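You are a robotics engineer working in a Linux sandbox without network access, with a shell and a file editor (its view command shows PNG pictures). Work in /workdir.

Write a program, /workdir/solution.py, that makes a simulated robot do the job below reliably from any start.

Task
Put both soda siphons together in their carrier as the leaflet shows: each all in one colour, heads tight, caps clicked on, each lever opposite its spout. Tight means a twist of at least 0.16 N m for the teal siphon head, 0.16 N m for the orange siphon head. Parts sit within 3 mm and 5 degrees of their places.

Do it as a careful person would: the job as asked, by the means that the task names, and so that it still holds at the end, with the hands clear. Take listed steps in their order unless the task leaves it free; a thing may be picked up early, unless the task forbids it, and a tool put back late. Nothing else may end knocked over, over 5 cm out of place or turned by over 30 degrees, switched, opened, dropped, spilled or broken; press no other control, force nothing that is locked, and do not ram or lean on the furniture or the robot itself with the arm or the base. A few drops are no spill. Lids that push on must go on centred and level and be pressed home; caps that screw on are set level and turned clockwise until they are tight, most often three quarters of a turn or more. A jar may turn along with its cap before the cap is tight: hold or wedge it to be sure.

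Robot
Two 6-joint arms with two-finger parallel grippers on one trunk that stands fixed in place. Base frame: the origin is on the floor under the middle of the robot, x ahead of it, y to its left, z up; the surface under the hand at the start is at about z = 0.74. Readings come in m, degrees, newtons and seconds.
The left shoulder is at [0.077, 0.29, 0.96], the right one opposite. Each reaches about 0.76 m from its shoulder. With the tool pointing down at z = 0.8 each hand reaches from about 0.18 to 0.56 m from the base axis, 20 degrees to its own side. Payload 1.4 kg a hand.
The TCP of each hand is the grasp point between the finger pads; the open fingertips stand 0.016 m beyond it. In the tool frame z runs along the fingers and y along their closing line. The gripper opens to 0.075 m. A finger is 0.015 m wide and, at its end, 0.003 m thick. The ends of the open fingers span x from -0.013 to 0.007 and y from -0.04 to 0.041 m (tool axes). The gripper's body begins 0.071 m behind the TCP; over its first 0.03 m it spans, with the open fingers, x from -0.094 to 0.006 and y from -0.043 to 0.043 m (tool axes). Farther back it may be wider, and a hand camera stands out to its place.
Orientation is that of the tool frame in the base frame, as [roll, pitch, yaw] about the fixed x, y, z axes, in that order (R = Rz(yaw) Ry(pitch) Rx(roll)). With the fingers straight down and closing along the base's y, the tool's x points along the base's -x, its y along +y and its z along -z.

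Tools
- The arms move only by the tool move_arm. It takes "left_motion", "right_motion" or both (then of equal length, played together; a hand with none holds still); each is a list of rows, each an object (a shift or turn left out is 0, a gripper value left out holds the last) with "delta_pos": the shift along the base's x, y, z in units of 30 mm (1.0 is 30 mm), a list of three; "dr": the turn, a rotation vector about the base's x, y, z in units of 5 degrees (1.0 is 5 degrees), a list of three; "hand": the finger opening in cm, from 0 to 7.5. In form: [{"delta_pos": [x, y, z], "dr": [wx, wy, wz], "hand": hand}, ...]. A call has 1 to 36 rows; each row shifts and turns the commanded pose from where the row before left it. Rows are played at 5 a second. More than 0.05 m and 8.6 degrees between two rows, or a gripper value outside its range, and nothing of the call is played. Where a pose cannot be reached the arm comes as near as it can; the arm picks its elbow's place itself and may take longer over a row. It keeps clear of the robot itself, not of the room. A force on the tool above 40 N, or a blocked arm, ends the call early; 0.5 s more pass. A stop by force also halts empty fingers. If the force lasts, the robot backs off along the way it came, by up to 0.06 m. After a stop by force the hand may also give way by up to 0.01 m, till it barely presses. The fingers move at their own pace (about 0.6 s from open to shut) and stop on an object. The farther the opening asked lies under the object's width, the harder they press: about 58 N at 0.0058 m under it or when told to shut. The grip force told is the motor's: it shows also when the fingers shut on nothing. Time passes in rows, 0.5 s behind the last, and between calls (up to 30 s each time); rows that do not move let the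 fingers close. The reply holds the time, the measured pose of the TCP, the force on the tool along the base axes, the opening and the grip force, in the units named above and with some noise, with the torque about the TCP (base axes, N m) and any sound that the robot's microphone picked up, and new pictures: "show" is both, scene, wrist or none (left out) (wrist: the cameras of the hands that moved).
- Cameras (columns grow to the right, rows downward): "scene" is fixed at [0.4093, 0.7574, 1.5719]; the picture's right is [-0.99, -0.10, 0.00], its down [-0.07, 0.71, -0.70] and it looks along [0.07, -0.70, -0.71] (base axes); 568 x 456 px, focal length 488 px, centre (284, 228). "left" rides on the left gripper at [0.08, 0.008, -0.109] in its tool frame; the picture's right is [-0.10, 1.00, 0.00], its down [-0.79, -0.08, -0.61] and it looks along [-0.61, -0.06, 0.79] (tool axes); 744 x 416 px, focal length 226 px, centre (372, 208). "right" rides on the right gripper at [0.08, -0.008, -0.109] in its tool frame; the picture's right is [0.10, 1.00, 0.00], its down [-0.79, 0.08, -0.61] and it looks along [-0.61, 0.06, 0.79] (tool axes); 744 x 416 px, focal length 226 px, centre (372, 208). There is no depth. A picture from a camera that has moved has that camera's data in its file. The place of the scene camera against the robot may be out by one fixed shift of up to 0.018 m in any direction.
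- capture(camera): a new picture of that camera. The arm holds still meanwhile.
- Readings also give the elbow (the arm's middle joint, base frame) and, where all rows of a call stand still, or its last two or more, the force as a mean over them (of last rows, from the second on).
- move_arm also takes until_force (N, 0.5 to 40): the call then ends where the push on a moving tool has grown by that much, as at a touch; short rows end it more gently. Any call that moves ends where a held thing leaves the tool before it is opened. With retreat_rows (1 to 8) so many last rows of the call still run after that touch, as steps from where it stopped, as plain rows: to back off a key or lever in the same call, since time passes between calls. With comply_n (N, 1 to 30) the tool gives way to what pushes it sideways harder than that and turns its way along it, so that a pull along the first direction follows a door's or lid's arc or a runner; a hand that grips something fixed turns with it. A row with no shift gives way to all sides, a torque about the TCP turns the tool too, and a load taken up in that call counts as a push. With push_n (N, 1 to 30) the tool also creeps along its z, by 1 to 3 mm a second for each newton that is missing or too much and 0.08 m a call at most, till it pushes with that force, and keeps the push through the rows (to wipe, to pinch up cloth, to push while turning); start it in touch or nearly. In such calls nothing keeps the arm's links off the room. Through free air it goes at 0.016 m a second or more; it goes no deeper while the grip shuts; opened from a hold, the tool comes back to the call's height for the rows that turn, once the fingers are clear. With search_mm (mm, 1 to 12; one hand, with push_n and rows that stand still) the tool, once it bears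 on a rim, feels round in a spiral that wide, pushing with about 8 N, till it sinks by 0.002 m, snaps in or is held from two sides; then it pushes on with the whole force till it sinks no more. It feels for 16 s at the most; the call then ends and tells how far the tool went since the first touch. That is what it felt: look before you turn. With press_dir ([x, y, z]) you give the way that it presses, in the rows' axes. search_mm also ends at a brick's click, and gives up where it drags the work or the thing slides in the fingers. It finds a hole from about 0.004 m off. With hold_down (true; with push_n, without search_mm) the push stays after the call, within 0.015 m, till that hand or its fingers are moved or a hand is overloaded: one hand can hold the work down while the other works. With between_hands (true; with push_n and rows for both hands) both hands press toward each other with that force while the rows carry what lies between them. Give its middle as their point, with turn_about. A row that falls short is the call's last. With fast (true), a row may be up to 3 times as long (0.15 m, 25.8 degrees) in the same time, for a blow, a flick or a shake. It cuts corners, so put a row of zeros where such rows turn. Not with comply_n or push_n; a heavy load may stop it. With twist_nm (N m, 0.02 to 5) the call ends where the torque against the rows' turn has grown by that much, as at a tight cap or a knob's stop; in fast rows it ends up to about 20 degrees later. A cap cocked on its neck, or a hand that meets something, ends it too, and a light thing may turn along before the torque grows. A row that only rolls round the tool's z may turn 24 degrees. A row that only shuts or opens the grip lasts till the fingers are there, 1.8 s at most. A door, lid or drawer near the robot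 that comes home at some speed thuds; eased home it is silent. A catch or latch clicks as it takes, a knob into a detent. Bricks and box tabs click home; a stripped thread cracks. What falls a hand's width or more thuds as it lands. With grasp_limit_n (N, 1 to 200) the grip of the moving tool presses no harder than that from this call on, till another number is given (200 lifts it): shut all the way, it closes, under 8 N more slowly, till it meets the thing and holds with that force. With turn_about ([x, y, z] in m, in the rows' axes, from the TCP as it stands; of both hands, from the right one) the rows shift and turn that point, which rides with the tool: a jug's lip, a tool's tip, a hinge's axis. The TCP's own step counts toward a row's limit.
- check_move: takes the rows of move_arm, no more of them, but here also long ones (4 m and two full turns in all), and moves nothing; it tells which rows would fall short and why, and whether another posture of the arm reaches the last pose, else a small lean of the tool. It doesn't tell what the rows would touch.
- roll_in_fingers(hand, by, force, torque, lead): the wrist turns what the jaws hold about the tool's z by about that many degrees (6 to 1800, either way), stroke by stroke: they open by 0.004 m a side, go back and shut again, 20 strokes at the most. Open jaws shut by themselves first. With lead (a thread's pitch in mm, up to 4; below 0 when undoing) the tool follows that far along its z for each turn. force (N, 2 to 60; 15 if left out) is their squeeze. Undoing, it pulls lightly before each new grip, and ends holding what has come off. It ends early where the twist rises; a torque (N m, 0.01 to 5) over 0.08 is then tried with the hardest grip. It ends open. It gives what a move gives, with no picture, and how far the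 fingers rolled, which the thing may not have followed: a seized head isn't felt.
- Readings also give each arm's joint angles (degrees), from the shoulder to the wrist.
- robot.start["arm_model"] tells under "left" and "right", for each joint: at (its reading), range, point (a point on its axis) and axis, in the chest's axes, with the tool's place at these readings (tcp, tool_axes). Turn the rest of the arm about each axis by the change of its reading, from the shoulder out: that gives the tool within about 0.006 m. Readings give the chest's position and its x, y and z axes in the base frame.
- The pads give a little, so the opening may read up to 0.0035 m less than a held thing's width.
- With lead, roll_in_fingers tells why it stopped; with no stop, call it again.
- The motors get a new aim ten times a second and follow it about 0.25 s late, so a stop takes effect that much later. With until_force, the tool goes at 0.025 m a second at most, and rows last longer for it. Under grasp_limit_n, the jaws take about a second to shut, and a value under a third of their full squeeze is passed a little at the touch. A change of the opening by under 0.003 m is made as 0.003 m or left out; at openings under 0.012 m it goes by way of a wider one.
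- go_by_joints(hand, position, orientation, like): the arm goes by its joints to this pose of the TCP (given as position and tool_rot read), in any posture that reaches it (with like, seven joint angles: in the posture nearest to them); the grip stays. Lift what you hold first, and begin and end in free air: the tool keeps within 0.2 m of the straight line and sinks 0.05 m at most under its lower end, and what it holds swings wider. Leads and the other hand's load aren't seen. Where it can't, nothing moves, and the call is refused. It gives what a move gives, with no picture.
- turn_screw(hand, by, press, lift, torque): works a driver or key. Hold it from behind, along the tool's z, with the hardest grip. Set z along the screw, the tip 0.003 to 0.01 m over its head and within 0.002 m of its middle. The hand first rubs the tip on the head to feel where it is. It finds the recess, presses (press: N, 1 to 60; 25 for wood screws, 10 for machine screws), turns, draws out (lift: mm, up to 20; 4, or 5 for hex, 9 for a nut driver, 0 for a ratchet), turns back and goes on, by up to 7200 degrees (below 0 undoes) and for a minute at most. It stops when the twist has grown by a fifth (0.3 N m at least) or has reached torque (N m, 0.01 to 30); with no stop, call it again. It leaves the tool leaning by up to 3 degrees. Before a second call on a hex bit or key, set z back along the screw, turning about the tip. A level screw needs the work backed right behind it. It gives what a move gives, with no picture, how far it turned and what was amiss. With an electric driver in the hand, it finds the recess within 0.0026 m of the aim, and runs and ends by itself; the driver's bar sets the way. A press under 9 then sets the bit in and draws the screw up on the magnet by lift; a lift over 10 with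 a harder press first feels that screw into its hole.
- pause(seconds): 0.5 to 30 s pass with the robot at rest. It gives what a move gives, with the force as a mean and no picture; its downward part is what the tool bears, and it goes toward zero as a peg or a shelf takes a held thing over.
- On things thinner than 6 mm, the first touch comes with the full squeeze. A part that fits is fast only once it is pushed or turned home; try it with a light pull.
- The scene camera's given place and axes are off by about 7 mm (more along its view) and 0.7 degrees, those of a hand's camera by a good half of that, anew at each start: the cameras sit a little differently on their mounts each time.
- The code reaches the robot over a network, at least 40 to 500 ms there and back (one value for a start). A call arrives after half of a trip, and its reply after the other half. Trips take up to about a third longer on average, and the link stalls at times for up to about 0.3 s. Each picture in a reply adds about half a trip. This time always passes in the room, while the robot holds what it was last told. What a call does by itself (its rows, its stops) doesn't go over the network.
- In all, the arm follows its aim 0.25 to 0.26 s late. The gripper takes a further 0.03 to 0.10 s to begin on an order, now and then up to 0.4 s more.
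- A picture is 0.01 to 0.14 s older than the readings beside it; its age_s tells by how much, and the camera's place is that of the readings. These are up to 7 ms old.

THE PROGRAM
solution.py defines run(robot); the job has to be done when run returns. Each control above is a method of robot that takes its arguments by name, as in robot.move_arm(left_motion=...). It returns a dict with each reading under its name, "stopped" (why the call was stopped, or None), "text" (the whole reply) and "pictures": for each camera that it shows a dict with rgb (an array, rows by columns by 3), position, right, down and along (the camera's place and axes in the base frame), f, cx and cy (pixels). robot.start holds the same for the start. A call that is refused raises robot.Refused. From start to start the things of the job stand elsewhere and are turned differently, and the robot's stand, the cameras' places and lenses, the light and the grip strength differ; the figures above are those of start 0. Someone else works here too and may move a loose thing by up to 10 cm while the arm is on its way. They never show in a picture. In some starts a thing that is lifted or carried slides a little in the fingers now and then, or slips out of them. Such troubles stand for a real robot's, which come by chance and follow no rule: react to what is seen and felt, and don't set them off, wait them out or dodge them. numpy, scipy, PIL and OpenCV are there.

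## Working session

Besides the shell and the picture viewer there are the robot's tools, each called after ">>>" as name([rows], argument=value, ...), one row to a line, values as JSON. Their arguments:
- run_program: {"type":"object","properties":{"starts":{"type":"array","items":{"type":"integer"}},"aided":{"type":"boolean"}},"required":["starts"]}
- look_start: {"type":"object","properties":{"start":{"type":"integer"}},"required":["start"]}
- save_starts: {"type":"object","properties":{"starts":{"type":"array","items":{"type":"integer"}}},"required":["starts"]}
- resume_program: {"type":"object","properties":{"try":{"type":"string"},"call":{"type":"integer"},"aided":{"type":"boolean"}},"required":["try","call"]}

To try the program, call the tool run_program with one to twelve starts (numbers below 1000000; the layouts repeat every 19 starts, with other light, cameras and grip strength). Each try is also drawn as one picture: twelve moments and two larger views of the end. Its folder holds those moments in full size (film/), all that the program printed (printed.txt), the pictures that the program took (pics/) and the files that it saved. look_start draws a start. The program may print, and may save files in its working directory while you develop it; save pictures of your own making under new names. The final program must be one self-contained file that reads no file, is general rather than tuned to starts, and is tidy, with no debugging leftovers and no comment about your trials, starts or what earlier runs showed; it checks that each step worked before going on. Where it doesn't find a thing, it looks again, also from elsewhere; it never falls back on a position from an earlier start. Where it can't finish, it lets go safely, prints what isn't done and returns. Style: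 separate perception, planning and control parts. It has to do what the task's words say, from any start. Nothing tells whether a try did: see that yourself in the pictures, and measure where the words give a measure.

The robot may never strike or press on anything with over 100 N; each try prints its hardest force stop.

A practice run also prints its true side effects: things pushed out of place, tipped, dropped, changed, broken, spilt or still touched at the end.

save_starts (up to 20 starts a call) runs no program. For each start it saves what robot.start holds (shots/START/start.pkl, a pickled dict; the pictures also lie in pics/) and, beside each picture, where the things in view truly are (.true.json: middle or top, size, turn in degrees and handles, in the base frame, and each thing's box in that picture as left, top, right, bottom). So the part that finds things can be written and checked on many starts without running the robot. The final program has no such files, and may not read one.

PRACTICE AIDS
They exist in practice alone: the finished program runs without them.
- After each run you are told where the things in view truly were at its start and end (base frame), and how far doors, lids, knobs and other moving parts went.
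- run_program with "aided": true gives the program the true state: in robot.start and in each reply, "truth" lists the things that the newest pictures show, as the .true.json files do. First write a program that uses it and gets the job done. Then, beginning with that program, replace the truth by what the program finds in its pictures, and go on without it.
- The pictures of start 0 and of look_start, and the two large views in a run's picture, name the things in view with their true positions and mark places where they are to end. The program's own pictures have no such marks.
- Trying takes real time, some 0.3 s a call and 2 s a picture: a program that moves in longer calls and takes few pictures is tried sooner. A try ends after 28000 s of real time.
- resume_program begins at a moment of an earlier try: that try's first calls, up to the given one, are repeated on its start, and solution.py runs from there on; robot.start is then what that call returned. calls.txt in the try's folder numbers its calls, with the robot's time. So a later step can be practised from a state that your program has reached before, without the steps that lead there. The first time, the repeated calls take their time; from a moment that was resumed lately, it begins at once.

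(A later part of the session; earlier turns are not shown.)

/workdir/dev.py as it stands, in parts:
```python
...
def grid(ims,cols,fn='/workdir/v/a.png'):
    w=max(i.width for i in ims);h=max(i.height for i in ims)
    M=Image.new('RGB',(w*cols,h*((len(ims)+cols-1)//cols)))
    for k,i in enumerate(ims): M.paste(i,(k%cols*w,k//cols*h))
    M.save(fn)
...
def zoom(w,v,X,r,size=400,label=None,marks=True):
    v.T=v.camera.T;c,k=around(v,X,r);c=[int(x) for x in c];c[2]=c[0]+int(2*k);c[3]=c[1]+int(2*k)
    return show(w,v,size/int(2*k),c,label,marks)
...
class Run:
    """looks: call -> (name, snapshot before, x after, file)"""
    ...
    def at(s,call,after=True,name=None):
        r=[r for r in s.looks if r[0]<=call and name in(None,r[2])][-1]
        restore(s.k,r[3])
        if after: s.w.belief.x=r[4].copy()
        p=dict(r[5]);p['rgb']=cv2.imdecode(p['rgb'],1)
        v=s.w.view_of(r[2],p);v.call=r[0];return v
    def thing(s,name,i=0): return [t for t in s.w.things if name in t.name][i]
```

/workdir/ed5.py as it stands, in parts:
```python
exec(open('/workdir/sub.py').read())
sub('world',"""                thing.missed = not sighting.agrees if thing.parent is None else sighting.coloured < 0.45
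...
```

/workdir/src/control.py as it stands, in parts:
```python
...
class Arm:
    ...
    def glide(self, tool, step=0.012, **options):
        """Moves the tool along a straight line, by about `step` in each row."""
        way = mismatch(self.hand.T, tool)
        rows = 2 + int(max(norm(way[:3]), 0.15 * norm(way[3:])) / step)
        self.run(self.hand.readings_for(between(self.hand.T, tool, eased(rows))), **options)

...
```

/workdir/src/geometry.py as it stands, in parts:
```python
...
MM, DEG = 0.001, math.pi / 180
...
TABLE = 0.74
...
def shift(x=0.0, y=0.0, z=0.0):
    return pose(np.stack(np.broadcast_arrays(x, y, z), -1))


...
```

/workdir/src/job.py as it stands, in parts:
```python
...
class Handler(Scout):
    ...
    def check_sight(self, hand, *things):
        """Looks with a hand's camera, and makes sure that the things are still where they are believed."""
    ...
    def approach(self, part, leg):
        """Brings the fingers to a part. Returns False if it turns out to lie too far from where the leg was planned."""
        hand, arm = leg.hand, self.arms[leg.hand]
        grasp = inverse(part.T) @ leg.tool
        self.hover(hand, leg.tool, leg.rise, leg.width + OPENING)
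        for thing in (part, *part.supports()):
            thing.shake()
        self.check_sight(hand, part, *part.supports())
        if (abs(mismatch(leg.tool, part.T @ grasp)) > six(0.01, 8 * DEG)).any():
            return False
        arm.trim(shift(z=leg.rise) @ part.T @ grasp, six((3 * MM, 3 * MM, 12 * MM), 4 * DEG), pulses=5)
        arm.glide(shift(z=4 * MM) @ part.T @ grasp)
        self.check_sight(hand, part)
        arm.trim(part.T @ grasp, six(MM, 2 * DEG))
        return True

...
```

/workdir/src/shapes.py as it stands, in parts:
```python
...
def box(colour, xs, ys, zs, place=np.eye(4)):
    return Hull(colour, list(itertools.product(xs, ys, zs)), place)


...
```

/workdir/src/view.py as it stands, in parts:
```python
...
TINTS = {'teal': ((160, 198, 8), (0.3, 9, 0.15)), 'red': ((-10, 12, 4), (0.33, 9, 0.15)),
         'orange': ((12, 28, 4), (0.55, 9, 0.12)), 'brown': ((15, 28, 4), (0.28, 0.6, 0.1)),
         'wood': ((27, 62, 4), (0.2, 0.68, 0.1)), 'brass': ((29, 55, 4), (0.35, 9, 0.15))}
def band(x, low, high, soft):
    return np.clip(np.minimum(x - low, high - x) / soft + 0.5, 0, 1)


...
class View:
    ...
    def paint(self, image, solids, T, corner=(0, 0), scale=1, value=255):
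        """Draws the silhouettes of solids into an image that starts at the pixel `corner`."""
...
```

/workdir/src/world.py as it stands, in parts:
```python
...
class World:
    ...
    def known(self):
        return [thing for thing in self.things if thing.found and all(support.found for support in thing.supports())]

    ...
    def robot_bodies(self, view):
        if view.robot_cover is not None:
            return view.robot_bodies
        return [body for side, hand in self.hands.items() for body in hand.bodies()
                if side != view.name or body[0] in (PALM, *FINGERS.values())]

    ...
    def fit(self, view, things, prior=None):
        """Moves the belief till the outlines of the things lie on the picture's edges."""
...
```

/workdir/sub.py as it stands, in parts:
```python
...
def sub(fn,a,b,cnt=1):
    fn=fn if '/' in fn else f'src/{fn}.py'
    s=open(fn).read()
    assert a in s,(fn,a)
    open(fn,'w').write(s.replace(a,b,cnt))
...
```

```bash
cd /workdir; cat src/view.py; cat l.py v.py t27.py dev.py
```

```text
# ======================================================================================
# Perception: pictures
# ======================================================================================

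GREYS = ('white', 'steel')
# The hues and the saturations of the coloured materials: lowest, highest, and how softly each range ends.
TINTS = {'teal': ((160, 198, 8), (0.3, 9, 0.15)), 'red': ((-10, 12, 4), (0.33, 9, 0.15)),
         'orange': ((12, 28, 4), (0.55, 9, 0.12)), 'brown': ((15, 28, 4), (0.28, 0.6, 0.1)),
         'wood': ((27, 62, 4), (0.2, 0.68, 0.1)), 'brass': ((29, 55, 4), (0.35, 9, 0.15))}


def band(x, low, high, soft):
    return np.clip(np.minimum(x - low, high - x) / soft + 0.5, 0, 1)


def sample(image, pixels):
    pixels = pixels.astype(np.float32)
    return cv2.remap(image, pixels[..., 0], pixels[..., 1], cv2.INTER_LINEAR, borderMode=cv2.BORDER_REPLICATE).astype(np.float32)


def grey_balance(picture):
    """The colour cast of a camera."""
    rgb = cv2.GaussianBlur(np.asarray(picture['rgb'], np.float32), (0, 0), 0.7)
    top, low = rgb.max(2), rgb.min(2)
    greys = np.vstack([rgb[(top - low < 0.3 * top) & (top > 100) & (top < 245)], np.ones(3)])
    return np.median(greys / greys.mean(1, keepdims=True), 0).astype(np.float32)


def camera_pose(picture):
    axes = np.column_stack([picture[name] for name in ('right', 'down', 'along')])
    return pose(picture['position'], Rotation.from_matrix(axes).as_matrix())


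class View:
    """One picture, with masks from 0 to 255 for how much its pixels look like each material, and its camera's pose T."""

    def __init__(self, name, picture, camera, balance):
        self.name, self.camera, self.T, self.robot_cover = name, camera, camera.T, None
        self.f, self.centre = picture['f'], np.array([picture['cx'], picture['cy']]) - 0.5
        self.rgb = np.asarray(picture['rgb'], np.uint8)
        self.size = np.array(self.rgb.shape[1::-1])
        smooth = cv2.GaussianBlur(self.rgb.astype(np.float32), (0, 0), 0.7) / balance
        hue, sat, val = cv2.split(cv2.cvtColor(smooth, cv2.COLOR_RGB2HSV))
        hue = (hue + 60) % 360 - 60
        warm_hue = hue - np.clip(val - 140, 0, 130) * 0.07  # warm colours turn yellow where they are bright
        masks = {colour: band(hue if colour in ('teal', 'red') else warm_hue, *hues) * band(sat, *sats) * band(sat * val, 12, 999, 8)
                 for colour, (hues, sats) in TINTS.items()}
        masks['steel'] = band(sat, -1, 0.25, 0.1) * band(val, 0, 999, 30)
        masks['white'] = masks['steel'] * band(val, 70, 999, 30)
        masks['black'] = band(val, -99, 100, 30) * band(sat * val, -99, 16, 8)
        masks['bright'] = masks['steel'] * band(val / (1.0 + cv2.medianBlur(val.clip(0, 255).astype(np.uint8), 41)), 1.09, 9, 0.08)
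        self.masks = {colour: (255 * mask).astype(np.uint8) for colour, mask in masks.items()}
        self.light = np.minimum(val * (sat < 0.3), 255).astype(np.uint8)

    def patches(self, colour):
        """The mask to find a thing by; a white one differs from the grey table only by being brighter."""
        return self.masks['bright' if colour == 'white' else colour]

    def project(self, points):
        """Pixels and depths of points."""
        P = (points - self.T[:3, 3]) @ self.T[:3, :3]
        return self.centre + self.f * P[..., :2] / np.maximum(P[..., 2:], 1e-3), P[..., 2]

    def shows(self, pixels, depths, margin=3):
        return (depths > 0.02) & (pixels > margin).all(-1) & (pixels < self.size - 1 - margin).all(-1)

    def at_height(self, pixel, z):
        """The point at height z that lies behind a pixel."""
        ray = self.T[:3, :3] @ np.append((pixel - self.centre) / self.f, 1)
        return self.T[:3, 3] + ray * (z - self.T[2, 3]) / min(ray[2], -1e-3)

    def paint(self, image, solids, T, corner=(0, 0), scale=1, value=255):
        """Draws the silhouettes of solids into an image that starts at the pixel `corner`."""
        for piece in (piece for solid in solids for piece in solid.pieces):
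            pixels, depths = self.project(carry(T, piece))
            if (depths > 0.02).sum() > 2:
                pixels = ((pixels[depths > 0.02] + 0.5 - corner) * scale - 0.5).clip(-9999, 9999)
                cv2.fillConvexPoly(image, cv2.convexHull((pixels * 16).astype(np.int32)), value, cv2.LINE_8, 4)


class Outline:
    """Points on those edges of a shape that face a view, with their normals in the picture."""

    def __init__(self, view, shape, T, count=200):
        a, b, n1, n2 = shape.edges
        sight = unit(carry(inverse(T), view.T[:3, 3]) - (a + b) / 2)
        facing1, facing2 = (n1 * sight).sum(1), (n2 * sight).sum(1)
        rim = (facing1 > 0) != (facing2 > 0)
        edges = np.nonzero(rim | (np.minimum(facing1, facing2) > 0.15) & ((n1 * n2).sum(1) < 0.5))[0]
        (first, z1), (last, z2) = view.project(carry(T, a[edges])), view.project(carry(T, b[edges]))
        lengths = norm(last - first, axis=1) * (view.shows(first, z1, -9) & view.shows(last, z2, -9))
        ends = np.cumsum(lengths)
        self.spacing = max(1.5, lengths.sum() / count)
        stations = np.arange(self.spacing / 2, lengths.sum(), self.spacing)
        k = np.searchsorted(ends, stations)
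        t, edges = ((stations - ends[k]) / lengths[k] + 1)[:, None], edges[k]
        self.local = a[edges] * (1 - t) + b[edges] * t
        self.lifted = carry(T, self.local + 0.8 * MM * unit(n1[edges] + n2[edges]))
        self.pixels, depths = view.project(carry(T, self.local))
        self.normals = unit((last - first)[k][:, ::-1] * [1, -1])
        self.normals *= np.where(((view.project(self.lifted)[0] - self.pixels) * self.normals).sum(1) < 0, -1, 1)[:, None]
        self.rim, self.colours = rim[edges], shape.colours[edges]
        self.deep = 0.7 * np.minimum(norm(self.local[:, :2], axis=1), 0.025) * view.f / np.maximum(depths, 0.02)
        self.keep(view.shows(self.pixels, depths))

    def __len__(self):
        return len(self.local)

    def keep(self, chosen):
        for name in ('local', 'lifted', 'pixels', 'normals', 'rim', 'colours', 'deep'):
            setattr(self, name, getattr(self, name)[chosen])

    def slopes(self, view, T):
        """How far the points have moved along their normals, and how they move on with a twist of the shape."""
        points = carry(T, self.local)
        pixels, depths = view.project(points)
        gain = np.column_stack([self.normals * view.f, ((view.centre - pixels) * self.normals).sum(1)])
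        gain = gain / np.maximum(depths, 0.02)[:, None] @ view.T[:3, :3].T
        return ((pixels - self.pixels) * self.normals).sum(1), np.hstack([gain, np.cross(points, gain)])

    def across(self, offsets):
        return self.pixels[:, None] + self.normals[:, None] * offsets[..., None]

    def material(self, view, offsets):
        """How much the picture looks like the shape's own material at offsets along the normals."""
        pixels = self.across(offsets)
        found = np.zeros(pixels.shape[:2], np.float32)
        for colour in set(self.colours):
            found[self.colours == colour] = sample(view.masks[colour], pixels[self.colours == colour]) / 255
        return found

    def within(self, view, offsets):
        """The same just inside these offsets or, as rims mirror other colours, well inside them."""
        near = np.maximum(self.material(view, offsets - 1.5), self.material(view, offsets - 2.5))
        return np.maximum(near, 0.6 * self.material(view, offsets - self.deep[:, None]))

    def contrast(self, view, offsets):
        """How sharply the colour changes across the outline, at evenly spaced offsets."""
        tangents = self.normals[:, None, ::-1] * [1, -1]
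        strips = sum(sample(view.rgb, self.across(offsets) + tangents * t) for t in (-1, 0, 1)) / 3
        change = 2 * ndimage.gaussian_filter1d(strips, 1.3, axis=1, order=1, mode='nearest')
        grey = change.mean(2, keepdims=True)
        return np.sqrt(((change - grey) ** 2).sum(2) + 0.5 * grey[..., 0] ** 2)

    def seek_colour(self, view, reach):
        """Offsets to where the material ends, within each point's reach in pixels, and how clear they are."""
        offsets = np.arange(-int(reach.max()) - 5, int(reach.max()) + 6.0)
        drop = ndimage.correlate1d(self.material(view, offsets), np.array([1, 1, 1, 0, -1, -1, -1]) / 3, mode='nearest')
        drop *= np.minimum(ndimage.maximum_filter1d(self.contrast(view, offsets), 5) / 12, 1)
        best = (drop * nearness(offsets, reach)).argmax(1)
        clear = drop[np.arange(len(self)), best] * self.rim * ~np.isin(self.colours, GREYS)
        return offsets[best], np.where(clear > 0.4, clear, 0)

    def seek_edge(self, view, reach):
        """Offsets, to a fraction of a pixel, to the sharpest change of colour within reach, and how clear they are."""
        offsets = np.arange(-int(reach.max()) - 4, int(reach.max()) + 4.1, 0.5)
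        size, within, without = self.contrast(view, offsets), self.within(view, offsets), self.material(view, offsets + 2)
        peak = (size >= np.roll(size, 1, 1)) & (size > np.roll(size, -1, 1))
        worth = np.sqrt(size) * peak * (0.15 + within) * (1 - 0.4 * without) * nearness(offsets, reach)
        i, best = np.arange(len(self)), worth.argmax(1).clip(1, len(offsets) - 2)
        left, middle, right = size[i, best - 1], size[i, best], size[i, best + 1]
        found = offsets[best] + 0.25 * (right - left) / np.maximum(2 * middle - left - right, 1e-6)
        clear = np.clip((middle - 2.5) / 8, 0, 1) * (worth[i, best] > 0) * (within[i, best] > 0.3)
        return np.where(clear > 0, found, 0), clear


def nearness(offsets, reach):
    t = offsets / reach[:, None]
    return np.exp(-0.85 * t * t) * (abs(t) <= 1)


def drop_hidden(view, outlines, bodies):
    """Takes those points out of the outlines that one of the (shape, pose, margin) bodies hides."""
    points = np.vstack([np.zeros((0, 3))] + [outline.lifted for outline in outlines])
    seen = np.ones(len(points), bool)
    for shape, T, margin in bodies:
        back = inverse(T)
        seen[seen] = ~shape.hides(carry(back, points[seen]), carry(back, view.T[:3, 3]), margin)
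    for outline, own in zip(outlines, np.split(seen, np.cumsum([len(outline) for outline in outlines]))):
        outline.keep(own)
"""l.py run first last [width] [regex]: log lines, compact"""
import sys,glob,re
f=sorted(glob.glob(f'/workdir/runs/{sys.argv[1]}*'))[0]+'/log.txt';W=int(sys.argv[4]) if len(sys.argv)>4 else 150
for l in open(f):
    m=re.match(r'\s*(\d+)\s+([\d.]+) +(.*)',l)
    if m and int(sys.argv[2])<=int(m[1])<=int(sys.argv[3]) and (len(sys.argv)<6 or re.search(sys.argv[5],m[3])):
        t=re.sub(r'\s+',' ',m[3]).replace('[ ','[').replace('-0.0','0').replace('0.0 ','0 ')
        t=re.sub(r'^run (\w)\w+ (\d+) rows miss \[.*?\]',r'run \1 \2',t);t=re.sub(r'^look (\w)\w+ cam',r'look \1',t)
        print(m[1],t[:W])
"""v.py run scale cols call[b] ...   whole pictures;  v.py run z:thing[:i]:radius_mm[:dz] cols call..  zoom"""
exec(open('/workdir/dev.py').read())
r=Run(sys.argv[1]);ims=[]
for c in sys.argv[4:]:
    v=r.at(int(c.rstrip('bn')),'b' not in c);m='n' not in c
    if sys.argv[2][0]=='z':
        _,name,i,rad,dz,size=(sys.argv[2].split(':')+['0','400'][len(sys.argv[2].split(':'))-4:])
        t=r.thing(name.replace('_',' '),int(i));ims.append(zoom(r.w,v,carry(t.T,t.shape.middle*[0,0,1]+[0,0,float(dz)*MM]),float(rad)*MM,int(size),f'{v.call} {v.name}',m))
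    else: ims.append(show(r.w,v,float(sys.argv[2]),None,f'{v.call} {v.name}',m))
grid(ims,int(sys.argv[3]))
exec(open('/workdir/dev.py').read())
r=Run(sys.argv[1]);X=np.array([float(x) for x in sys.argv[2].split(',')]);ims=[]
for lk in r.looks:
    if int(sys.argv[3])<=lk[0]<=int(sys.argv[4]):
        v=r.at(lk[0]);v.T=v.camera.T;u,z=v.project(X)
        if v.shows(u,z): ims.append(zoom(r.w,v,X,float(sys.argv[5])*MM if len(sys.argv)>5 else 0.06,250,f'{v.call} {v.name}',len(sys.argv)>6))
grid(ims[:18],6)
import pickle,sys,json,os,time,glob
for _n in 'geometry shapes parts view world find plan control job'.split():
    exec(compile(open(f'/workdir/src/{_n}.py').read(),f'/workdir/src/{_n}.py','exec'))
_s=open('/workdir/src/debug.py').read()
exec(_s[_s.index('def mmdeg'):_s.index('class Spy')])
from PIL import Image,ImageDraw
np.set_printoptions(precision=2,suppress=True,linewidth=170)
def draw(view,items,sc=2,crop=None,rot=True,block=(),label=None,count=400):
    im=Image.fromarray(np.clip(view.rgb,0,255).astype(np.uint8))
    l,t,r,b=[int(v) for v in (crop if crop is not None else (0,0,*view.size))]
    im=im.crop((l,t,r,b)).resize((int((r-l)*sc),int((b-t)*sc)),Image.BICUBIC);d=ImageDraw.Draw(im)
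    os_=[Outline(view,s,T,count=count) for s,T in items]
    if os_: drop_hidden(view,os_,[(s,T,0) for s,T in list(items)+list(block)])
    for o in os_:
        for u,rim in zip(o.pixels,o.rim):
            x,y=(u+0.5-[l,t])*sc
            d.rectangle((x-.5,y-.5,x+.5,y+.5),fill=(0,255,0) if rim else (0,120,255))
    im=im.rotate(180) if rot else im
    if label is not None: ImageDraw.Draw(im).text((3,3),str(label),fill=(255,255,0))
    return im
def grid(ims,cols,fn='/workdir/v/a.png'):
    w=max(i.width for i in ims);h=max(i.height for i in ims)
    M=Image.new('RGB',(w*cols,h*((len(ims)+cols-1)//cols)))
    for k,i in enumerate(ims): M.paste(i,(k%cols*w,k//cols*h))
    M.save(fn)
def around(view,X,r):
    u,z=view.project(np.array(X));k=r*view.f/z
    return (u[0]-k,u[1]-k,u[0]+k,u[1]+k),k
def loadpic(png):
    j=json.load(open(png[:-4]+'.json'));j['rgb']=np.array(Image.open(png).convert('RGB'));return j
def truth_poses(tr):
    out=[]
    for t in tr:
        n=t['name'].split();kind=n[-1];col=n[0] if n[0] in('teal','orange') else None
        c=np.array(t['centre']);yaw=t['yaw']*DEG
        if kind=='leaflet': T=pose([c[0],c[1],TABLE])@turn('z',yaw+math.pi/2)@shift(x=-0.0965)
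        elif kind=='carrier': T=pose([c[0],c[1],TABLE])@turn('z',yaw+math.pi/2)
        elif kind=='cap': T=pose([c[0],c[1],TABLE])@turn('z',yaw-math.pi/2)@shift(x=0.015)
        elif kind=='head': T=pose(c)@turn('z',yaw-math.pi/2)@turn('y',math.pi/2)@turn('z',70*DEG)@shift(-0.0155,0,-0.028)
        else: T=pose([c[0],c[1],t['foot_top_z'][0]])@turn('z',yaw)
        out.append((kind,col,T))
    return out
def seed(w,tr,sig=1.0):
    for kind,col,T in truth_poses(tr):
        t=next(t for t in w.things if t.kind==kind and not t.found and col in(None,t.colour))
        if kind=='carrier': w.table_edge=T[1,3]-0.64
        t.reset(T,Thing.SLIDES*sig*(6 if kind in('head','cap') else 1),Thing.SLIDES)
def show(w,v,sc=1,crop=None,label=None,marks=True):
    v.T=v.camera.T
    return draw(v,[(t.shape,t.T) for t in w.known()] if marks else [],sc,crop,v.name!='scene',[(s,T) for s,T,m in w.robot_bodies(v)],label)
def zoom(w,v,X,r,size=400,label=None,marks=True):
    v.T=v.camera.T;c,k=around(v,X,r);c=[int(x) for x in c];c[2]=c[0]+int(2*k);c[3]=c[1]+int(2*k)
    return show(w,v,size/int(2*k),c,label,marks)
class Stub:
    Refused=ValueError
    def __init__(s,start): s.start=start
class Run:
    """looks: call -> (name, snapshot before, x after, file)"""
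    def __init__(s,run):
        run=sorted(glob.glob(f'/workdir/runs/{run}*'))[0].split('/')[-1]
        s.name=run;s.R=list(records(run));s.k=Assembler(Stub(s.R[0][2]));s.w=s.k.world
        s.looks=[r for r in s.R if r[1]=='look']
        s.calls={r[0]:r for r in s.R if r[1]=='call'}
    def at(s,call,after=True,name=None):
        r=[r for r in s.looks if r[0]<=call and name in(None,r[2])][-1]
        restore(s.k,r[3])
        if after: s.w.belief.x=r[4].copy()
        p=dict(r[5]);p['rgb']=cv2.imdecode(p['rgb'],1)
        v=s.w.view_of(r[2],p);v.call=r[0];return v
    def thing(s,name,i=0): return [t for t in s.w.things if name in t.name][i]
```

```bash
cd /workdir; for r in 22 32 35 48 36; do echo == $r; python3 l.py 027_start$r 0 9999 130 'STEP|SETBACK' | tail -32; done
```

```text
== 22
0 STEP survey
26 STEP clear_the_way
26 STEP fit teal bottle
65 STEP fit orange bottle
97 STEP fit red seal
124 STEP fit red seal
237 STEP fit white tube
276 STEP fit white tube
332 STEP fit teal head
382 STEP tighten teal head
461 STEP face_front teal head
479 STEP fit orange head
484 SETBACK the orange head isn't where it was
484 STEP fit orange head
493 SETBACK the orange head isn't where it was
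493 STEP fit orange head
503 SETBACK the orange head isn't where it was
503 STEP fit orange head
515 SETBACK the orange head isn't where it was
515 STEP fit orange head
525 SETBACK the orange head isn't where it was
525 STEP fit orange head
535 SETBACK the orange head isn't where it was
535 STEP fit orange head
545 SETBACK the orange head isn't where it was
545 STEP fit orange head
554 SETBACK the orange head isn't where it was
554 STEP leave
== 32
0 STEP survey
26 STEP clear_the_way
39 STEP fit teal bottle
75 STEP fit orange bottle
114 STEP fit red seal
145 STEP fit red seal
193 STEP fit white tube
258 STEP fit white tube
297 STEP fit teal head
334 STEP tighten teal head
454 STEP face_front teal head
486 STEP fit orange head
525 SETBACK the orange head isn't where it was
525 STEP fit orange head
568 STEP tighten orange head
661 STEP face_front orange head
708 STEP fit brass pin
753 STEP fit brass pin
793 STEP fit teal cap
845 STEP fit orange cap
879 SETBACK the orange cap isn't where it was
879 STEP fit orange cap
888 SETBACK the orange cap isn't where it was
888 STEP fit orange cap
897 SETBACK the orange cap isn't where it was
897 STEP fit orange cap
908 SETBACK the orange cap isn't where it was
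908 STEP fit orange cap
956 STEP leave
== 35
95 STEP fit red seal
130 STEP fit red seal
159 STEP fit white tube
198 STEP fit white tube
230 STEP fit teal head
280 STEP tighten teal head
367 STEP face_front teal head
389 STEP fit orange head
422 STEP tighten orange head
507 STEP face_front orange head
526 STEP fit brass pin
589 SETBACK the brass pin doesn't go in
589 STEP fit brass pin
636 STEP fit brass pin
710 STEP fit teal cap
769 STEP fit orange cap
792 SETBACK the orange cap isn't where it was
792 STEP fit orange cap
801 SETBACK the orange cap isn't where it was
801 STEP fit orange cap
810 SETBACK the orange cap isn't where it was
810 STEP fit orange cap
819 SETBACK the orange cap isn't where it was
819 STEP fit orange cap
829 SETBACK the orange cap isn't where it was
829 STEP fit orange cap
839 SETBACK the orange cap isn't where it was
839 STEP fit orange cap
849 SETBACK the orange cap isn't where it was
849 STEP fit orange cap
859 SETBACK the orange cap isn't where it was
859 STEP leave
== 48
174 STEP fit white tube
218 STEP fit white tube
261 STEP fit teal head
291 SETBACK the teal head isn't where it was
291 STEP fit teal head
428 STEP fit teal head
560 STEP tighten teal head
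656 STEP face_front teal head
711 STEP fit orange head
730 STEP fit orange head
804 STEP tighten orange head
886 STEP face_front orange head
918 STEP fit brass pin
958 STEP fit brass pin
1011 STEP fit teal cap
1023 STEP fit teal cap
1031 SETBACK the teal cap isn't where it was
1031 STEP fit teal cap
1037 SETBACK the teal cap isn't where it was
1037 STEP fit teal cap
1091 STEP fit orange cap
1096 SETBACK the orange cap isn't where it was
1096 STEP fit orange cap
1105 SETBACK the orange cap isn't where it was
1105 STEP fit orange cap
1117 SETBACK the orange cap isn't where it was
1117 STEP fit orange cap
1126 SETBACK the orange cap isn't where it was
1126 STEP fit orange cap
1135 SETBACK the orange cap isn't where it was
1135 STEP fit orange cap
1144 SETBACK the orange cap isn't where it was
== 36
0 STEP survey
32 STEP clear_the_way
32 STEP fit teal bottle
54 SETBACK the teal bottle has shifted in the fingers
54 STEP fit teal bottle
77 SETBACK the teal bottle doesn't go in
77 STEP fit teal bottle
154 SETBACK the teal bottle doesn't go in
154 STEP fit teal bottle
191 STEP fit orange bottle
230 STEP fit red seal
276 STEP fit red seal
308 STEP fit white tube
344 STEP fit white tube
382 STEP fit teal head
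412 STEP tighten teal head
415 SETBACK the teal head isn't where it was
415 STEP fit teal head
427 SETBACK the teal head isn't where it was
427 STEP fit teal head
436 SETBACK the teal head isn't where it was
436 STEP fit teal head
445 SETBACK the teal head isn't where it was
445 STEP fit teal head
455 SETBACK the teal head isn't where it was
455 STEP fit teal head
464 SETBACK the teal head isn't where it was
464 STEP fit teal head
473 SETBACK the teal head isn't where it was
473 STEP fit teal head
482 SETBACK the teal head isn't where it was
482 STEP leave
```

```bash
cd /workdir; python3 l.py 027_start35 769 802 220; python3 v.py 027_start35 z:orange_cap:0:50:0:380 4 788 792 792n 792b
```

```text
769 look s 0.1mm 0.00deg wcarrier:262/98 tbottle:57/99 obottle:77/99 bstand:112/99 thead:70/99 ohead:84/99 tcap:66/97
769 shows True
769 confirmed True [-0.1 -0.4 -0.2 -0.1 0 -0.3] [([0.613, 0.081, 0.957], 0, -91.0, 0.943)]
769 STEP fit orange cap
769 take orange cap right lean 45 at [0.64 -0.18 0.74] q [3. 72. 49. 33. 40. 53.]
770 run r 27 [3.5 -1.1 3.9 -0.1 -0.7 0]
771 look r 0.5mm 0.02deg wcarrier:306/96 obottle:59/99 bstand:361/99 ocap:184/88
772 trim 1 calls [-4.1 3.6 0.3 0.5 0.4 0.0] -> [2.7 0.1 3.8 0 -1.3 -0.1] True
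773 run r 4 [-1.8 1.3 -0.7 0.1 0.4 0.2]
774 look r 0.8mm 0.18deg wcarrier:263/98 obottle:31/99 bstand:434/99 ocap:185/66
775 trim 1 calls [2.2 -0.7 -2.9 -0.2 -0.4 -0.2] -> [0.3 -0.3 -0.9 0.2 0.5 -0.6] True
776 fingers (0, 25) 32.9
777 run r 5 [0.2 0 3.9 0 -0.2 0]
778 look r 0.2mm 0.05deg wcarrier:312/95 obottle:70/99 bstand:288/99 ocap:94/66
778 set_down orange cap right lean 47 at [0.4 0.11 0.74] q [57. 50. 94. -3. -27. -30.]
780 run r 41 [-0.4 0.5 2.6 0.3 -0.3 0.3]
781 look r 0.9mm 0.06deg wcarrier:440/98 tbottle:51/99^1.7 obottle:151/99 ohead:171/98^1.1 ocap:135/99 bpin:28/98^1.6
782 run r 5 [0.8 1.1 2.2 0.2 -0.5 -0.1]
783 look r 0.4mm 0.04deg wcarrier:294/99 obottle:112/99 ohead:173/98 ocap:130/99 bpin:28/97
784 trim 1 calls [-1.2 -1.7 -8.1 -0.2 0.9 0.0] -> [2.2 3.6 0.8 0.1 -0.5 0.1] True
785 fingers (0.0489,) 49.0
786 run r 5 [0.9 1.1 3.1 0.3 -0.3 0.1]
787 look r 0.5mm 0.11deg wcarrier:486/99 obottle:201/99 bstand:28/97 ohead:172/99 ocap:190/99 bpin:30/96
787 take orange cap right lean 52 at [0.4 0.11 0.74] q [47. 46. 110. -30. 11. 8.]
789 run r 35 [0.4 -1.6 0.4 0 -0.1 -0.2]
790 look r 0.5mm 0.05deg wcarrier:325/96 tbottle:191/99 thead:201/95 tcap:99/99 ocap:191/66
790 trim 0 calls [-1.4 2.6 -0.2 0.3 0.3 0.4] -> [-1.4 2.6 -0.2 0.3 0.3 0.4] True
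791 run r 5 [1.3 -1.2 0.7 0.2 -0.3 0]
792 look r 1.0mm 0.11deg wcarrier:526/98^1.0 tbottle:181/99^1.1 thead:218/94 MISSED:orange cap
792 SETBACK the orange cap isn't where it was
792 STEP fit orange cap
792 recover 
794 run r 4 [0.1 1.1 2.6 0.2 -0.2 0]
794 search orange cap
795 look s 0.0mm 0.00deg wcarrier:239/98 tbottle:60/99 obottle:77/99 bstand:96/98 thead:66/99 ohead:87/99 tcap:66/97 ocap:40/99 MISSED:orange cap
796 look l 0.5mm 0.05deg wcarrier:49/99 tbottle:57/99 obottle:192/99 bstand:78/99 thead:186/98 ohead:237/99 tcap:191/97 bpin:78/99 MISSED:orange cap
797 look r 0.8mm 0.28deg wcarrier:323/94^5.5 tbottle:196/98^3.5 thead:194/96^2.8 tcap:93/99^3.2 ocap:200/79
797 take orange cap right lean 52 at [0.4 0.11 0.74] q [48. 46. 111. -31. 11. 8.]
798 run r 3 [-0.9 -2.9 -2.5 -0.3 0.3 0.1]
799 look r 0.1mm 0.10deg wcarrier:315/99^2.4 tbottle:196/99^1.1 obottle:87/00^2.0 thead:202/95 tcap:103/99 ocap:191/66
799 trim 0 calls [1.2 2.6 2.4 0.3 -0.4 -0.2] -> [1.2 2.6 2.4 0.3 -0.4 -0.2] True
800 run r 4 [0.6 -1.0 0.7 0 0 0.2]
801 look r 1.0mm 0.15deg wcarrier:541/97^2.0 tbottle:210/98^2.5 thead:200/94^2.4 tcap:27/99^2.4 MISSED:orange cap
801 SETBACK the orange cap isn't where it was
801 STEP fit orange cap
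801 recover 
```

View /workdir/v/a.png

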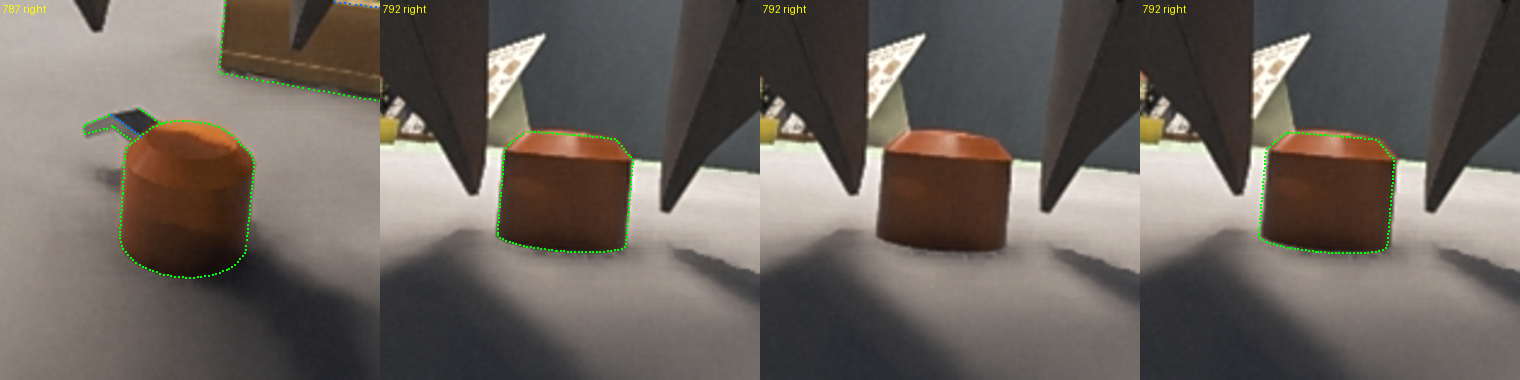

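```bash
cd /workdir; cat > t42.py <<'EOF'
exec(open('/workdir/dev.py').read())
def stats(run,call,name):
    r=Run(run);v=r.at(call);v.T=v.camera.T;t=r.thing(name)
    m=np.zeros(v.size[::-1],np.uint8);v.paint(m,t.shape.solids[:1],t.T)
    c=np.zeros_like(m)
    for s,T,_ in r.w.robot_bodies(v): v.paint(c,s.solids,T)
    m=cv2.erode(m&~c,np.ones((5,5),np.uint8))>0
    sm=cv2.GaussianBlur(v.rgb.astype(np.float32),(0,0),0.7)/r.w.balances[v.name]
    h,s,val=cv2.split(cv2.cvtColor(sm,cv2.COLOR_RGB2HSV));h=(h+60)%360-60
    P=[5,25,50,75,95]
    print(run,call,name,m.sum(),'bal',r.w.balances[v.name],'\n  hue',np.percentile(h[m],P),'sat',np.percentile(s[m],P),'val',np.percentile(val[m],P),'mask',np.percentile(v.masks[t.colour][m],P))
stats('027_start35',792,'orange cap');stats('027_start32',879,'orange cap');stats('027_start48',1096,'orange cap');stats('027_start48',1031,'teal cap');stats('027_start22',484,'orange head');stats('027_start32',525,'orange head');stats('027_start48',291,'teal head')
ims=[]
for run,call,name in [('027_start32',879,'orange cap'),('027_start48',1096,'orange cap'),('027_start48',1031,'teal cap'),('027_start22',484,'orange head'),('027_start32',525,'orange head'),('027_start48',291,'teal head')]:
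    r=Run(run);v=r.at(call);t=r.thing(name);ims.append(zoom(r.w,v,t.middle,0.06,330,f'{run} {call}'))
grid(ims,3)
EOF
python3 t42.py
```

```text
027_start35 792 orange cap 2120 bal [1.06 1.   0.94] 
  hue [17.55 19.19 20.14 21.03 22.12] sat [0.38 0.48 0.51 0.54 0.65] val [ 47.9   65.85  69.7   74.95 166.99] mask [  0.     0.    39.   104.25 255.  ]
027_start32 879 orange cap 2515 bal [1.08 1.   0.92] 
  hue [ 6.07 16.28 19.29 21.97 25.87] sat [0.22 0.4  0.46 0.51 0.73] val [20.93 37.73 45.79 61.05 71.85] mask [  0.   0.   0.  34. 255.]
027_start48 1096 orange cap 2429 bal [1.01 0.99 1.  ] 
  hue [17.84 19.76 20.84 21.6  22.79] sat [0.25 0.48 0.52 0.56 0.66] val [ 38.68  53.93  56.81  60.93 167.54] mask [  0.   0.  66. 144. 255.]
027_start48 1031 teal cap 1793 bal [1.01 0.99 1.  ] 
  hue [ 17.93 183.66 185.49 187.39 189.63] sat [0.02 0.34 0.56 0.64 0.68] val [ 52.17  58.45  72.1   92.28 135.67] mask [  0. 198. 255. 255. 255.]
027_start22 484 orange head 3853 bal [1.04 1.01 0.95] 
  hue [-3.82 10.87 18.17 21.05 23.54] sat [0.18 0.29 0.49 0.61 0.73] val [21.45 29.18 47.14 57.61 65.63] mask [  0.   0.   0. 250. 255.]
027_start32 525 orange head 1438 bal [1.08 1.   0.92] 
  hue [17.71 19.61 20.91 22.27 24.06] sat [0.18 0.25 0.39 0.48 0.66] val [108.1  158.7  181.96 199.85 208.34] mask [  0.   0.   0.   0. 255.]
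027_start48 291 teal head 1433 bal [1.01 0.99 1.  ] 
  hue [172.57 181.   182.72 185.3  188.45] sat [0.06 0.12 0.16 0.24 0.3 ] val [118.33 172.08 205.42 224.87 242.03] mask [  0.    0.    0.   29.  124.4]
```

View /workdir/v/a.png

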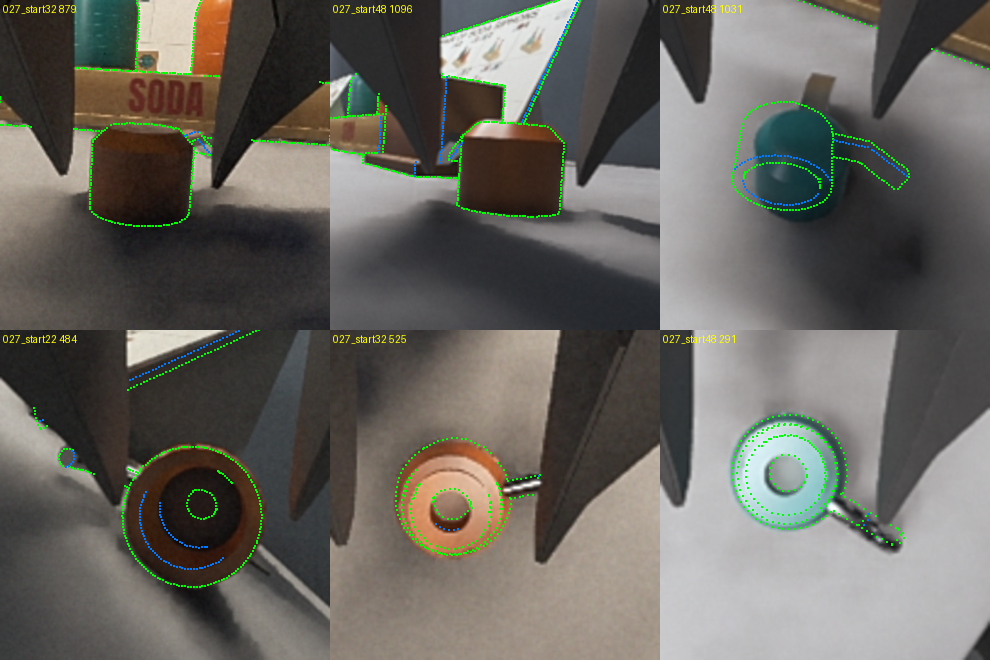

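```bash
cd /workdir; python3 l.py 027_start48 1011 1060 190 '^(?!run|trim|fingers)' | cut -c1-190; cat > t43.py <<'EOF'
exec(open('/workdir/dev.py').read())
rng=np.random.default_rng(0)
for run in sorted(glob.glob('runs/027*'))+sorted(glob.glob('runs/026*'))[:6]:
    r=Run(run[5:]);out=[]
    for lk in [r.looks[i] for i in rng.choice(len(r.looks),8)]:
        if lk[0]<30: continue
        v=r.at(lk[0]);v.T=v.camera.T
        c=np.zeros(v.size[::-1],np.uint8)
        for s,T,_ in r.w.robot_bodies(v): v.paint(c,s.solids,T)
        for t in r.w.known(): v.paint(c,t.shape.solids,t.T)
        tab=np.zeros_like(c)
        for x in np.arange(0.25,0.75,0.05):
            for y in np.arange(r.w.table_edge+0.03,0.5,0.05): v.paint(tab,[box('x',(0,50),(0,50),(0,1))],shift(x,y,TABLE))
        m=(tab>0)&(cv2.dilate(c,np.ones((13,13),np.uint8))==0)
        if m.sum()<2000: continue
        sm=cv2.GaussianBlur(v.rgb.astype(np.float32),(0,0),0.7)/r.w.balances[v.name]
        h,s,val=cv2.split(cv2.cvtColor(sm,cv2.COLOR_RGB2HSV));h=(h+60)%360-60
        o=(h>8)&(h<28)&(s*val>7);t=(h>162)&(h<198)&(s*val>7)
        out.append([100*(o&(s>x))[m].mean() for x in (0.15,0.2,0.25,0.3)]+[100*(t&(s>x))[m].mean() for x in (0.06,0.1,0.15)])
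    if out: print(run[5:],np.round(np.mean(out,0),1),np.round(np.max(out,0),1))
EOF
python3 t43.py
```

```text
1011 look l 0.1mm 0.01deg obottle:83/99 bstand:138/99 thead:85/98 ohead:204/99 ocap:58/98 bpin:138/99 bpin:60/98 MISSED:white tube MISSED:red seal
1011 shows True
1011 confirmed True [0.3 0.2 -0.4 -0.1 0 0] [([0.6, -0.143, 0.949], 0, 56.0, 0.933)]
1011 STEP fit teal cap
1011 take teal cap right lean 52 at [0.43 -0.11 0.74] q [25. 34. 141. -49. 6. 4.]
1013 look r 1.4mm 0.16deg wcarrier:268/97^2.4 tbottle:118/99^2.3 obottle:100/99^2.1 thead:87/99^2.1 tcap:206/99^1.7 MISSED:white tube MISSED:red seal
1015 look r 0.5mm 0.10deg wcarrier:378/99 tbottle:151/99 obottle:56/98 tcap:193/99 MISSED:white tube MISSED:red seal
1021 look r 0.6mm 0.09deg wcarrier:328/97 tbottle:71/99 obottle:117/99 thead:82/98 tcap:134/99 MISSED:white tube MISSED:red seal
1021 DROPPING teal cap
1023 STEP fit teal cap
1023 recover 
1025 search teal cap
1026 look s 0.1mm 0.01deg wcarrier:353/98 tbottle:98/99 obottle:27/99 bstand:127/99 thead:115/99 ohead:50/99 bpin:39/99 MISSED:white tube MISSED:red seal
1027 look l 0.2mm 0.03deg obottle:82/99 bstand:142/99 thead:105/99 ohead:208/99 ocap:60/99 bpin:138/99 bpin:62/97 MISSED:white tube MISSED:red seal
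1028 look r 0.3mm 0.05deg wcarrier:328/96 tbottle:110/99 obottle:98/99 thead:82/99 MISSED:white tube MISSED:red seal
1028 find teal cap 0.66 [0.42 -0.11 0.76]
1028 fetch teal cap
1028 take teal cap right lean 98 at [0.42 -0.11 0.76] q [28. 44. 94. 30. 0. -2.]
1028 park left
1031 look r 1.3mm 0.08deg wcarrier:337/99^1.0 obottle:87/96 bstand:259/94^1.0 MISSED:white tube MISSED:teal cap MISSED:red seal
1031 SETBACK the teal cap isn't where it was
1031 STEP fit teal cap
1031 recover 
1032 search teal cap
1033 look s 0.1mm 0.01deg wcarrier:87/95 thead:34/99 bpin:39/99 MISSED:white tube MISSED:teal cap MISSED:red seal
1034 look l 0.4mm 0.17deg wcarrier:318/96^1.8 tbottle:91/99^1.5 obottle:80/99^1.9 thead:93/99^1.4 ohead:69/98^1.8 tcap:40/97^1.8 bpin:34/97^1.4 MISSED:white tube MISSED:teal cap MISSED:red s
1035 look r 0.5mm 0.07deg wcarrier:336/99 obottle:91/95 bstand:258/94 MISSED:white tube MISSED:teal cap MISSED:red seal
1035 find teal cap 0.66 [0.44 -0.12 0.76]
1035 fetch teal cap
1035 take teal cap right lean 98 at [0.43 -0.12 0.76] q [29. 45. 93. 33. 6. 45.]
1037 look r 1.0mm 0.06deg wcarrier:488/99 tbottle:118/98 obottle:208/99 MISSED:white tube MISSED:teal cap MISSED:red seal
1037 SETBACK the teal cap isn't where it was
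1037 STEP fit teal cap
1037 recover 
1038 search teal cap
1039 look s 0.1mm 0.00deg wcarrier:87/95 thead:37/99 bpin:39/99 MISSED:white tube MISSED:teal cap MISSED:red seal
1040 look l 0.2mm 0.05deg wcarrier:334/98 tbottle:86/97 obottle:76/98 thead:93/99 ohead:64/99 tcap:83/95^1.2 bpin:34/97 bpin:26/95 MISSED:white tube MISSED:red seal
1041 look r 0.3mm 0.04deg wcarrier:488/99 tbottle:113/98 obottle:208/99 MISSED:white tube MISSED:teal cap MISSED:red seal
1041 find teal cap 0.54 [0.43 -0.11 0.74]
1041 take teal cap right lean 52 at [0.43 -0.11 0.74] q [24. 35. 140. -48. 9. 6.]
1043 look r 0.7mm 0.10deg wcarrier:261/99 tbottle:99/99 obottle:94/98 thead:77/98 tcap:203/99 MISSED:white tube MISSED:red seal
1046 look r 0.5mm 0.09deg wcarrier:410/99 tbottle:102/99 obottle:63/98 tcap:197/99 MISSED:white tube MISSED:red seal
1051 look r 0.4mm 0.11deg wcarrier:328/99 tbottle:55/88 obottle:153/99 thead:48/98 tcap:152/99 MISSED:white tube MISSED:red seal
1053 look r 0.2mm 0.07deg thead:263/98^1.3 ohead:169/98^1.1 tcap:152/99 bpin:98/99^1.4 bpin:210/98^1.1 MISSED:white tube MISSED:red seal
1053 watch left
1053 watching False from [-374.24 331.95 143.72]
1053 line_up right q [30. 38. 61. 26. -8. -8.]
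1055 look r 0.3mm 0.07deg tbottle:123/99 thead:278/87 ohead:257/98 tcap:147/99 bpin:45/94 bpin:202/96 MISSED:white tube MISSED:red seal
1056 look s 0.0mm 0.00deg wcarrier:87/95 thead:25/99 MISSED:white tube MISSED:red seal
1056 OFFSET [2.9 -1.0 17.2 0 -0.4 0.7] +- [0.6 0.3 0.2 0.3 0.5 0.2]
1056 RESPUN teal head -1.0 now -88.5 True [('bottle', 107.0, 0.752), ('head', -87.0, 0.897)]
1058 enter 
027_start22 [0. 0. 0. 0. 0. 0. 0.] [0. 0. 0. 0. 0. 0. 0.]
027_start27 [0. 0. 0. 0. 0. 0. 0.] [0. 0. 0. 0. 0. 0. 0.]
027_start32 [0. 0. 0. 0. 0. 0. 0.] [0. 0. 0. 0. 0. 0. 0.]
027_start33 [0. 0. 0. 0. 0. 0. 0.] [0.2 0.2 0.2 0.1 0.  0.  0. ]
027_start35 [0.3 0.3 0.3 0.3 0.  0.  0. ] [1.6 1.6 1.6 1.6 0.  0.  0. ]
027_start36 [0.6 0.6 0.6 0.6 0.  0.  0. ] [3.2 3.2 3.2 3.2 0.1 0.1 0. ]
027_start37 [0. 0. 0. 0. 0. 0. 0.] [0.  0.  0.  0.  0.1 0.  0. ]
027_start40 [0. 0. 0. 0. 0. 0. 0.] [0. 0. 0. 0. 0. 0. 0.]
027_start42 [0. 0. 0. 0. 0. 0. 0.] [0. 0. 0. 0. 0. 0. 0.]
027_start43 [0. 0. 0. 0. 0. 0. 0.] [0.1 0.1 0.  0.  0.  0.  0. ]
027_start48 [0.4 0.3 0.3 0.3 0.4 0.3 0.3] [1.4 1.4 1.4 1.4 2.5 2.4 2.3]
027_start50 [0. 0. 0. 0. 0. 0. 0.] [0. 0. 0. 0. 0. 0. 0.]
026_start19 [0. 0. 0. 0. 0. 0. 0.] [0. 0. 0. 0. 0. 0. 0.]
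026_start20 [0. 0. 0. 0. 0. 0. 0.] [0. 0. 0. 0. 0. 0. 0.]
026_start21 [0. 0. 0. 0. 0. 0. 0.] [0. 0. 0. 0. 0. 0. 0.]
026_start23 [0.  0.  0.  0.  0.6 0.2 0.1] [0.  0.  0.  0.  4.  1.5 0.5]
026_start24 [0. 0. 0. 0. 0. 0. 0.] [0. 0. 0. 0. 0. 0. 0.]
026_start25 [0.4 0.2 0.  0.  0.  0.  0. ] [2.5 1.5 0.2 0.  0.2 0.  0. ]
```

```bash
cd /workdir; cp -r src old/src_027; cat > ed6.py <<'EOF'
exec(open('/workdir/sub.py').read())
sub('view','''        masks = {colour: band(hue if colour in ('teal', 'red') else warm_hue, *hues) * band(sat, *sats) * band(sat * val, 12, 999, 8)
                 for colour, (hues, sats) in TINTS.items()}
''','''        masks, tinged = {}, 0.45 * band(sat * val, 7, 999, 4)  # in glare or deep shade, little but the hue is left
        for colour, (hues, (low, high, soft)) in TINTS.items():
            full = np.maximum(band(sat, low, high, soft) * band(sat * val, 12, 999, 8), tinged * band(sat, max(0.11, low / 3), high, 0.05))
            masks[colour] = band(hue if colour in ('teal', 'red') else warm_hue, *hues) * full
''')
sub('job','''        arm.glide(shift(z=4 * MM) @ part.T @ grasp)
        self.check_sight(hand, part)
''','''        arm.glide(shift(z=4 * MM) @ part.T @ grasp)
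        self.check_sight(hand)
''')
EOF
python3 ed6.py; cat sub.py; cat > t44.py <<'EOF'
exec(open('/workdir/dev.py').read())
for run,call,name in [('027_start35',792,'orange cap'),('027_start32',879,'orange cap'),('027_start48',1096,'orange cap'),('027_start48',1031,'teal cap'),('027_start22',484,'orange head'),('027_start32',525,'orange head'),('027_start48',291,'teal head')]:
    r=Run(run);v=r.at(call,False);t=r.thing(name);s=r.w.fit(v,[x for x in r.w.known() if x is not r.w.leaflet])[t]
    print(run,call,name,f'{s.length:.0f} {s.coloured:.2f} {s.edged:.2f}')
EOF
python3 t44.py
```

```text
import os
os.chdir('/workdir')
def sub(fn,a,b,cnt=1):
    fn=fn if '/' in fn else f'src/{fn}.py'
    s=open(fn).read()
    assert a in s,(fn,a)
    open(fn,'w').write(s.replace(a,b,cnt))
def span_sub(fn,a,b,new):
    """replace from the start of a up to (not including) b"""
    fn=fn if '/' in fn else f'src/{fn}.py'
    s=open(fn).read();i=s.index(a);j=len(s) if b is None else s.index(b,i+1)
    open(fn,'w').write(s[:i]+new+s[j:])
027_start35 792 orange cap 186 1.00 0.92
027_start32 879 orange cap 196 0.84 0.75
027_start48 1096 orange cap 201 0.94 0.91
027_start48 1031 teal cap 204 0.93 0.14
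027_start22 484 orange head 263 0.92 0.83
027_start32 525 orange head 292 0.99 0.84
027_start48 291 teal head 395 0.93 0.87
```

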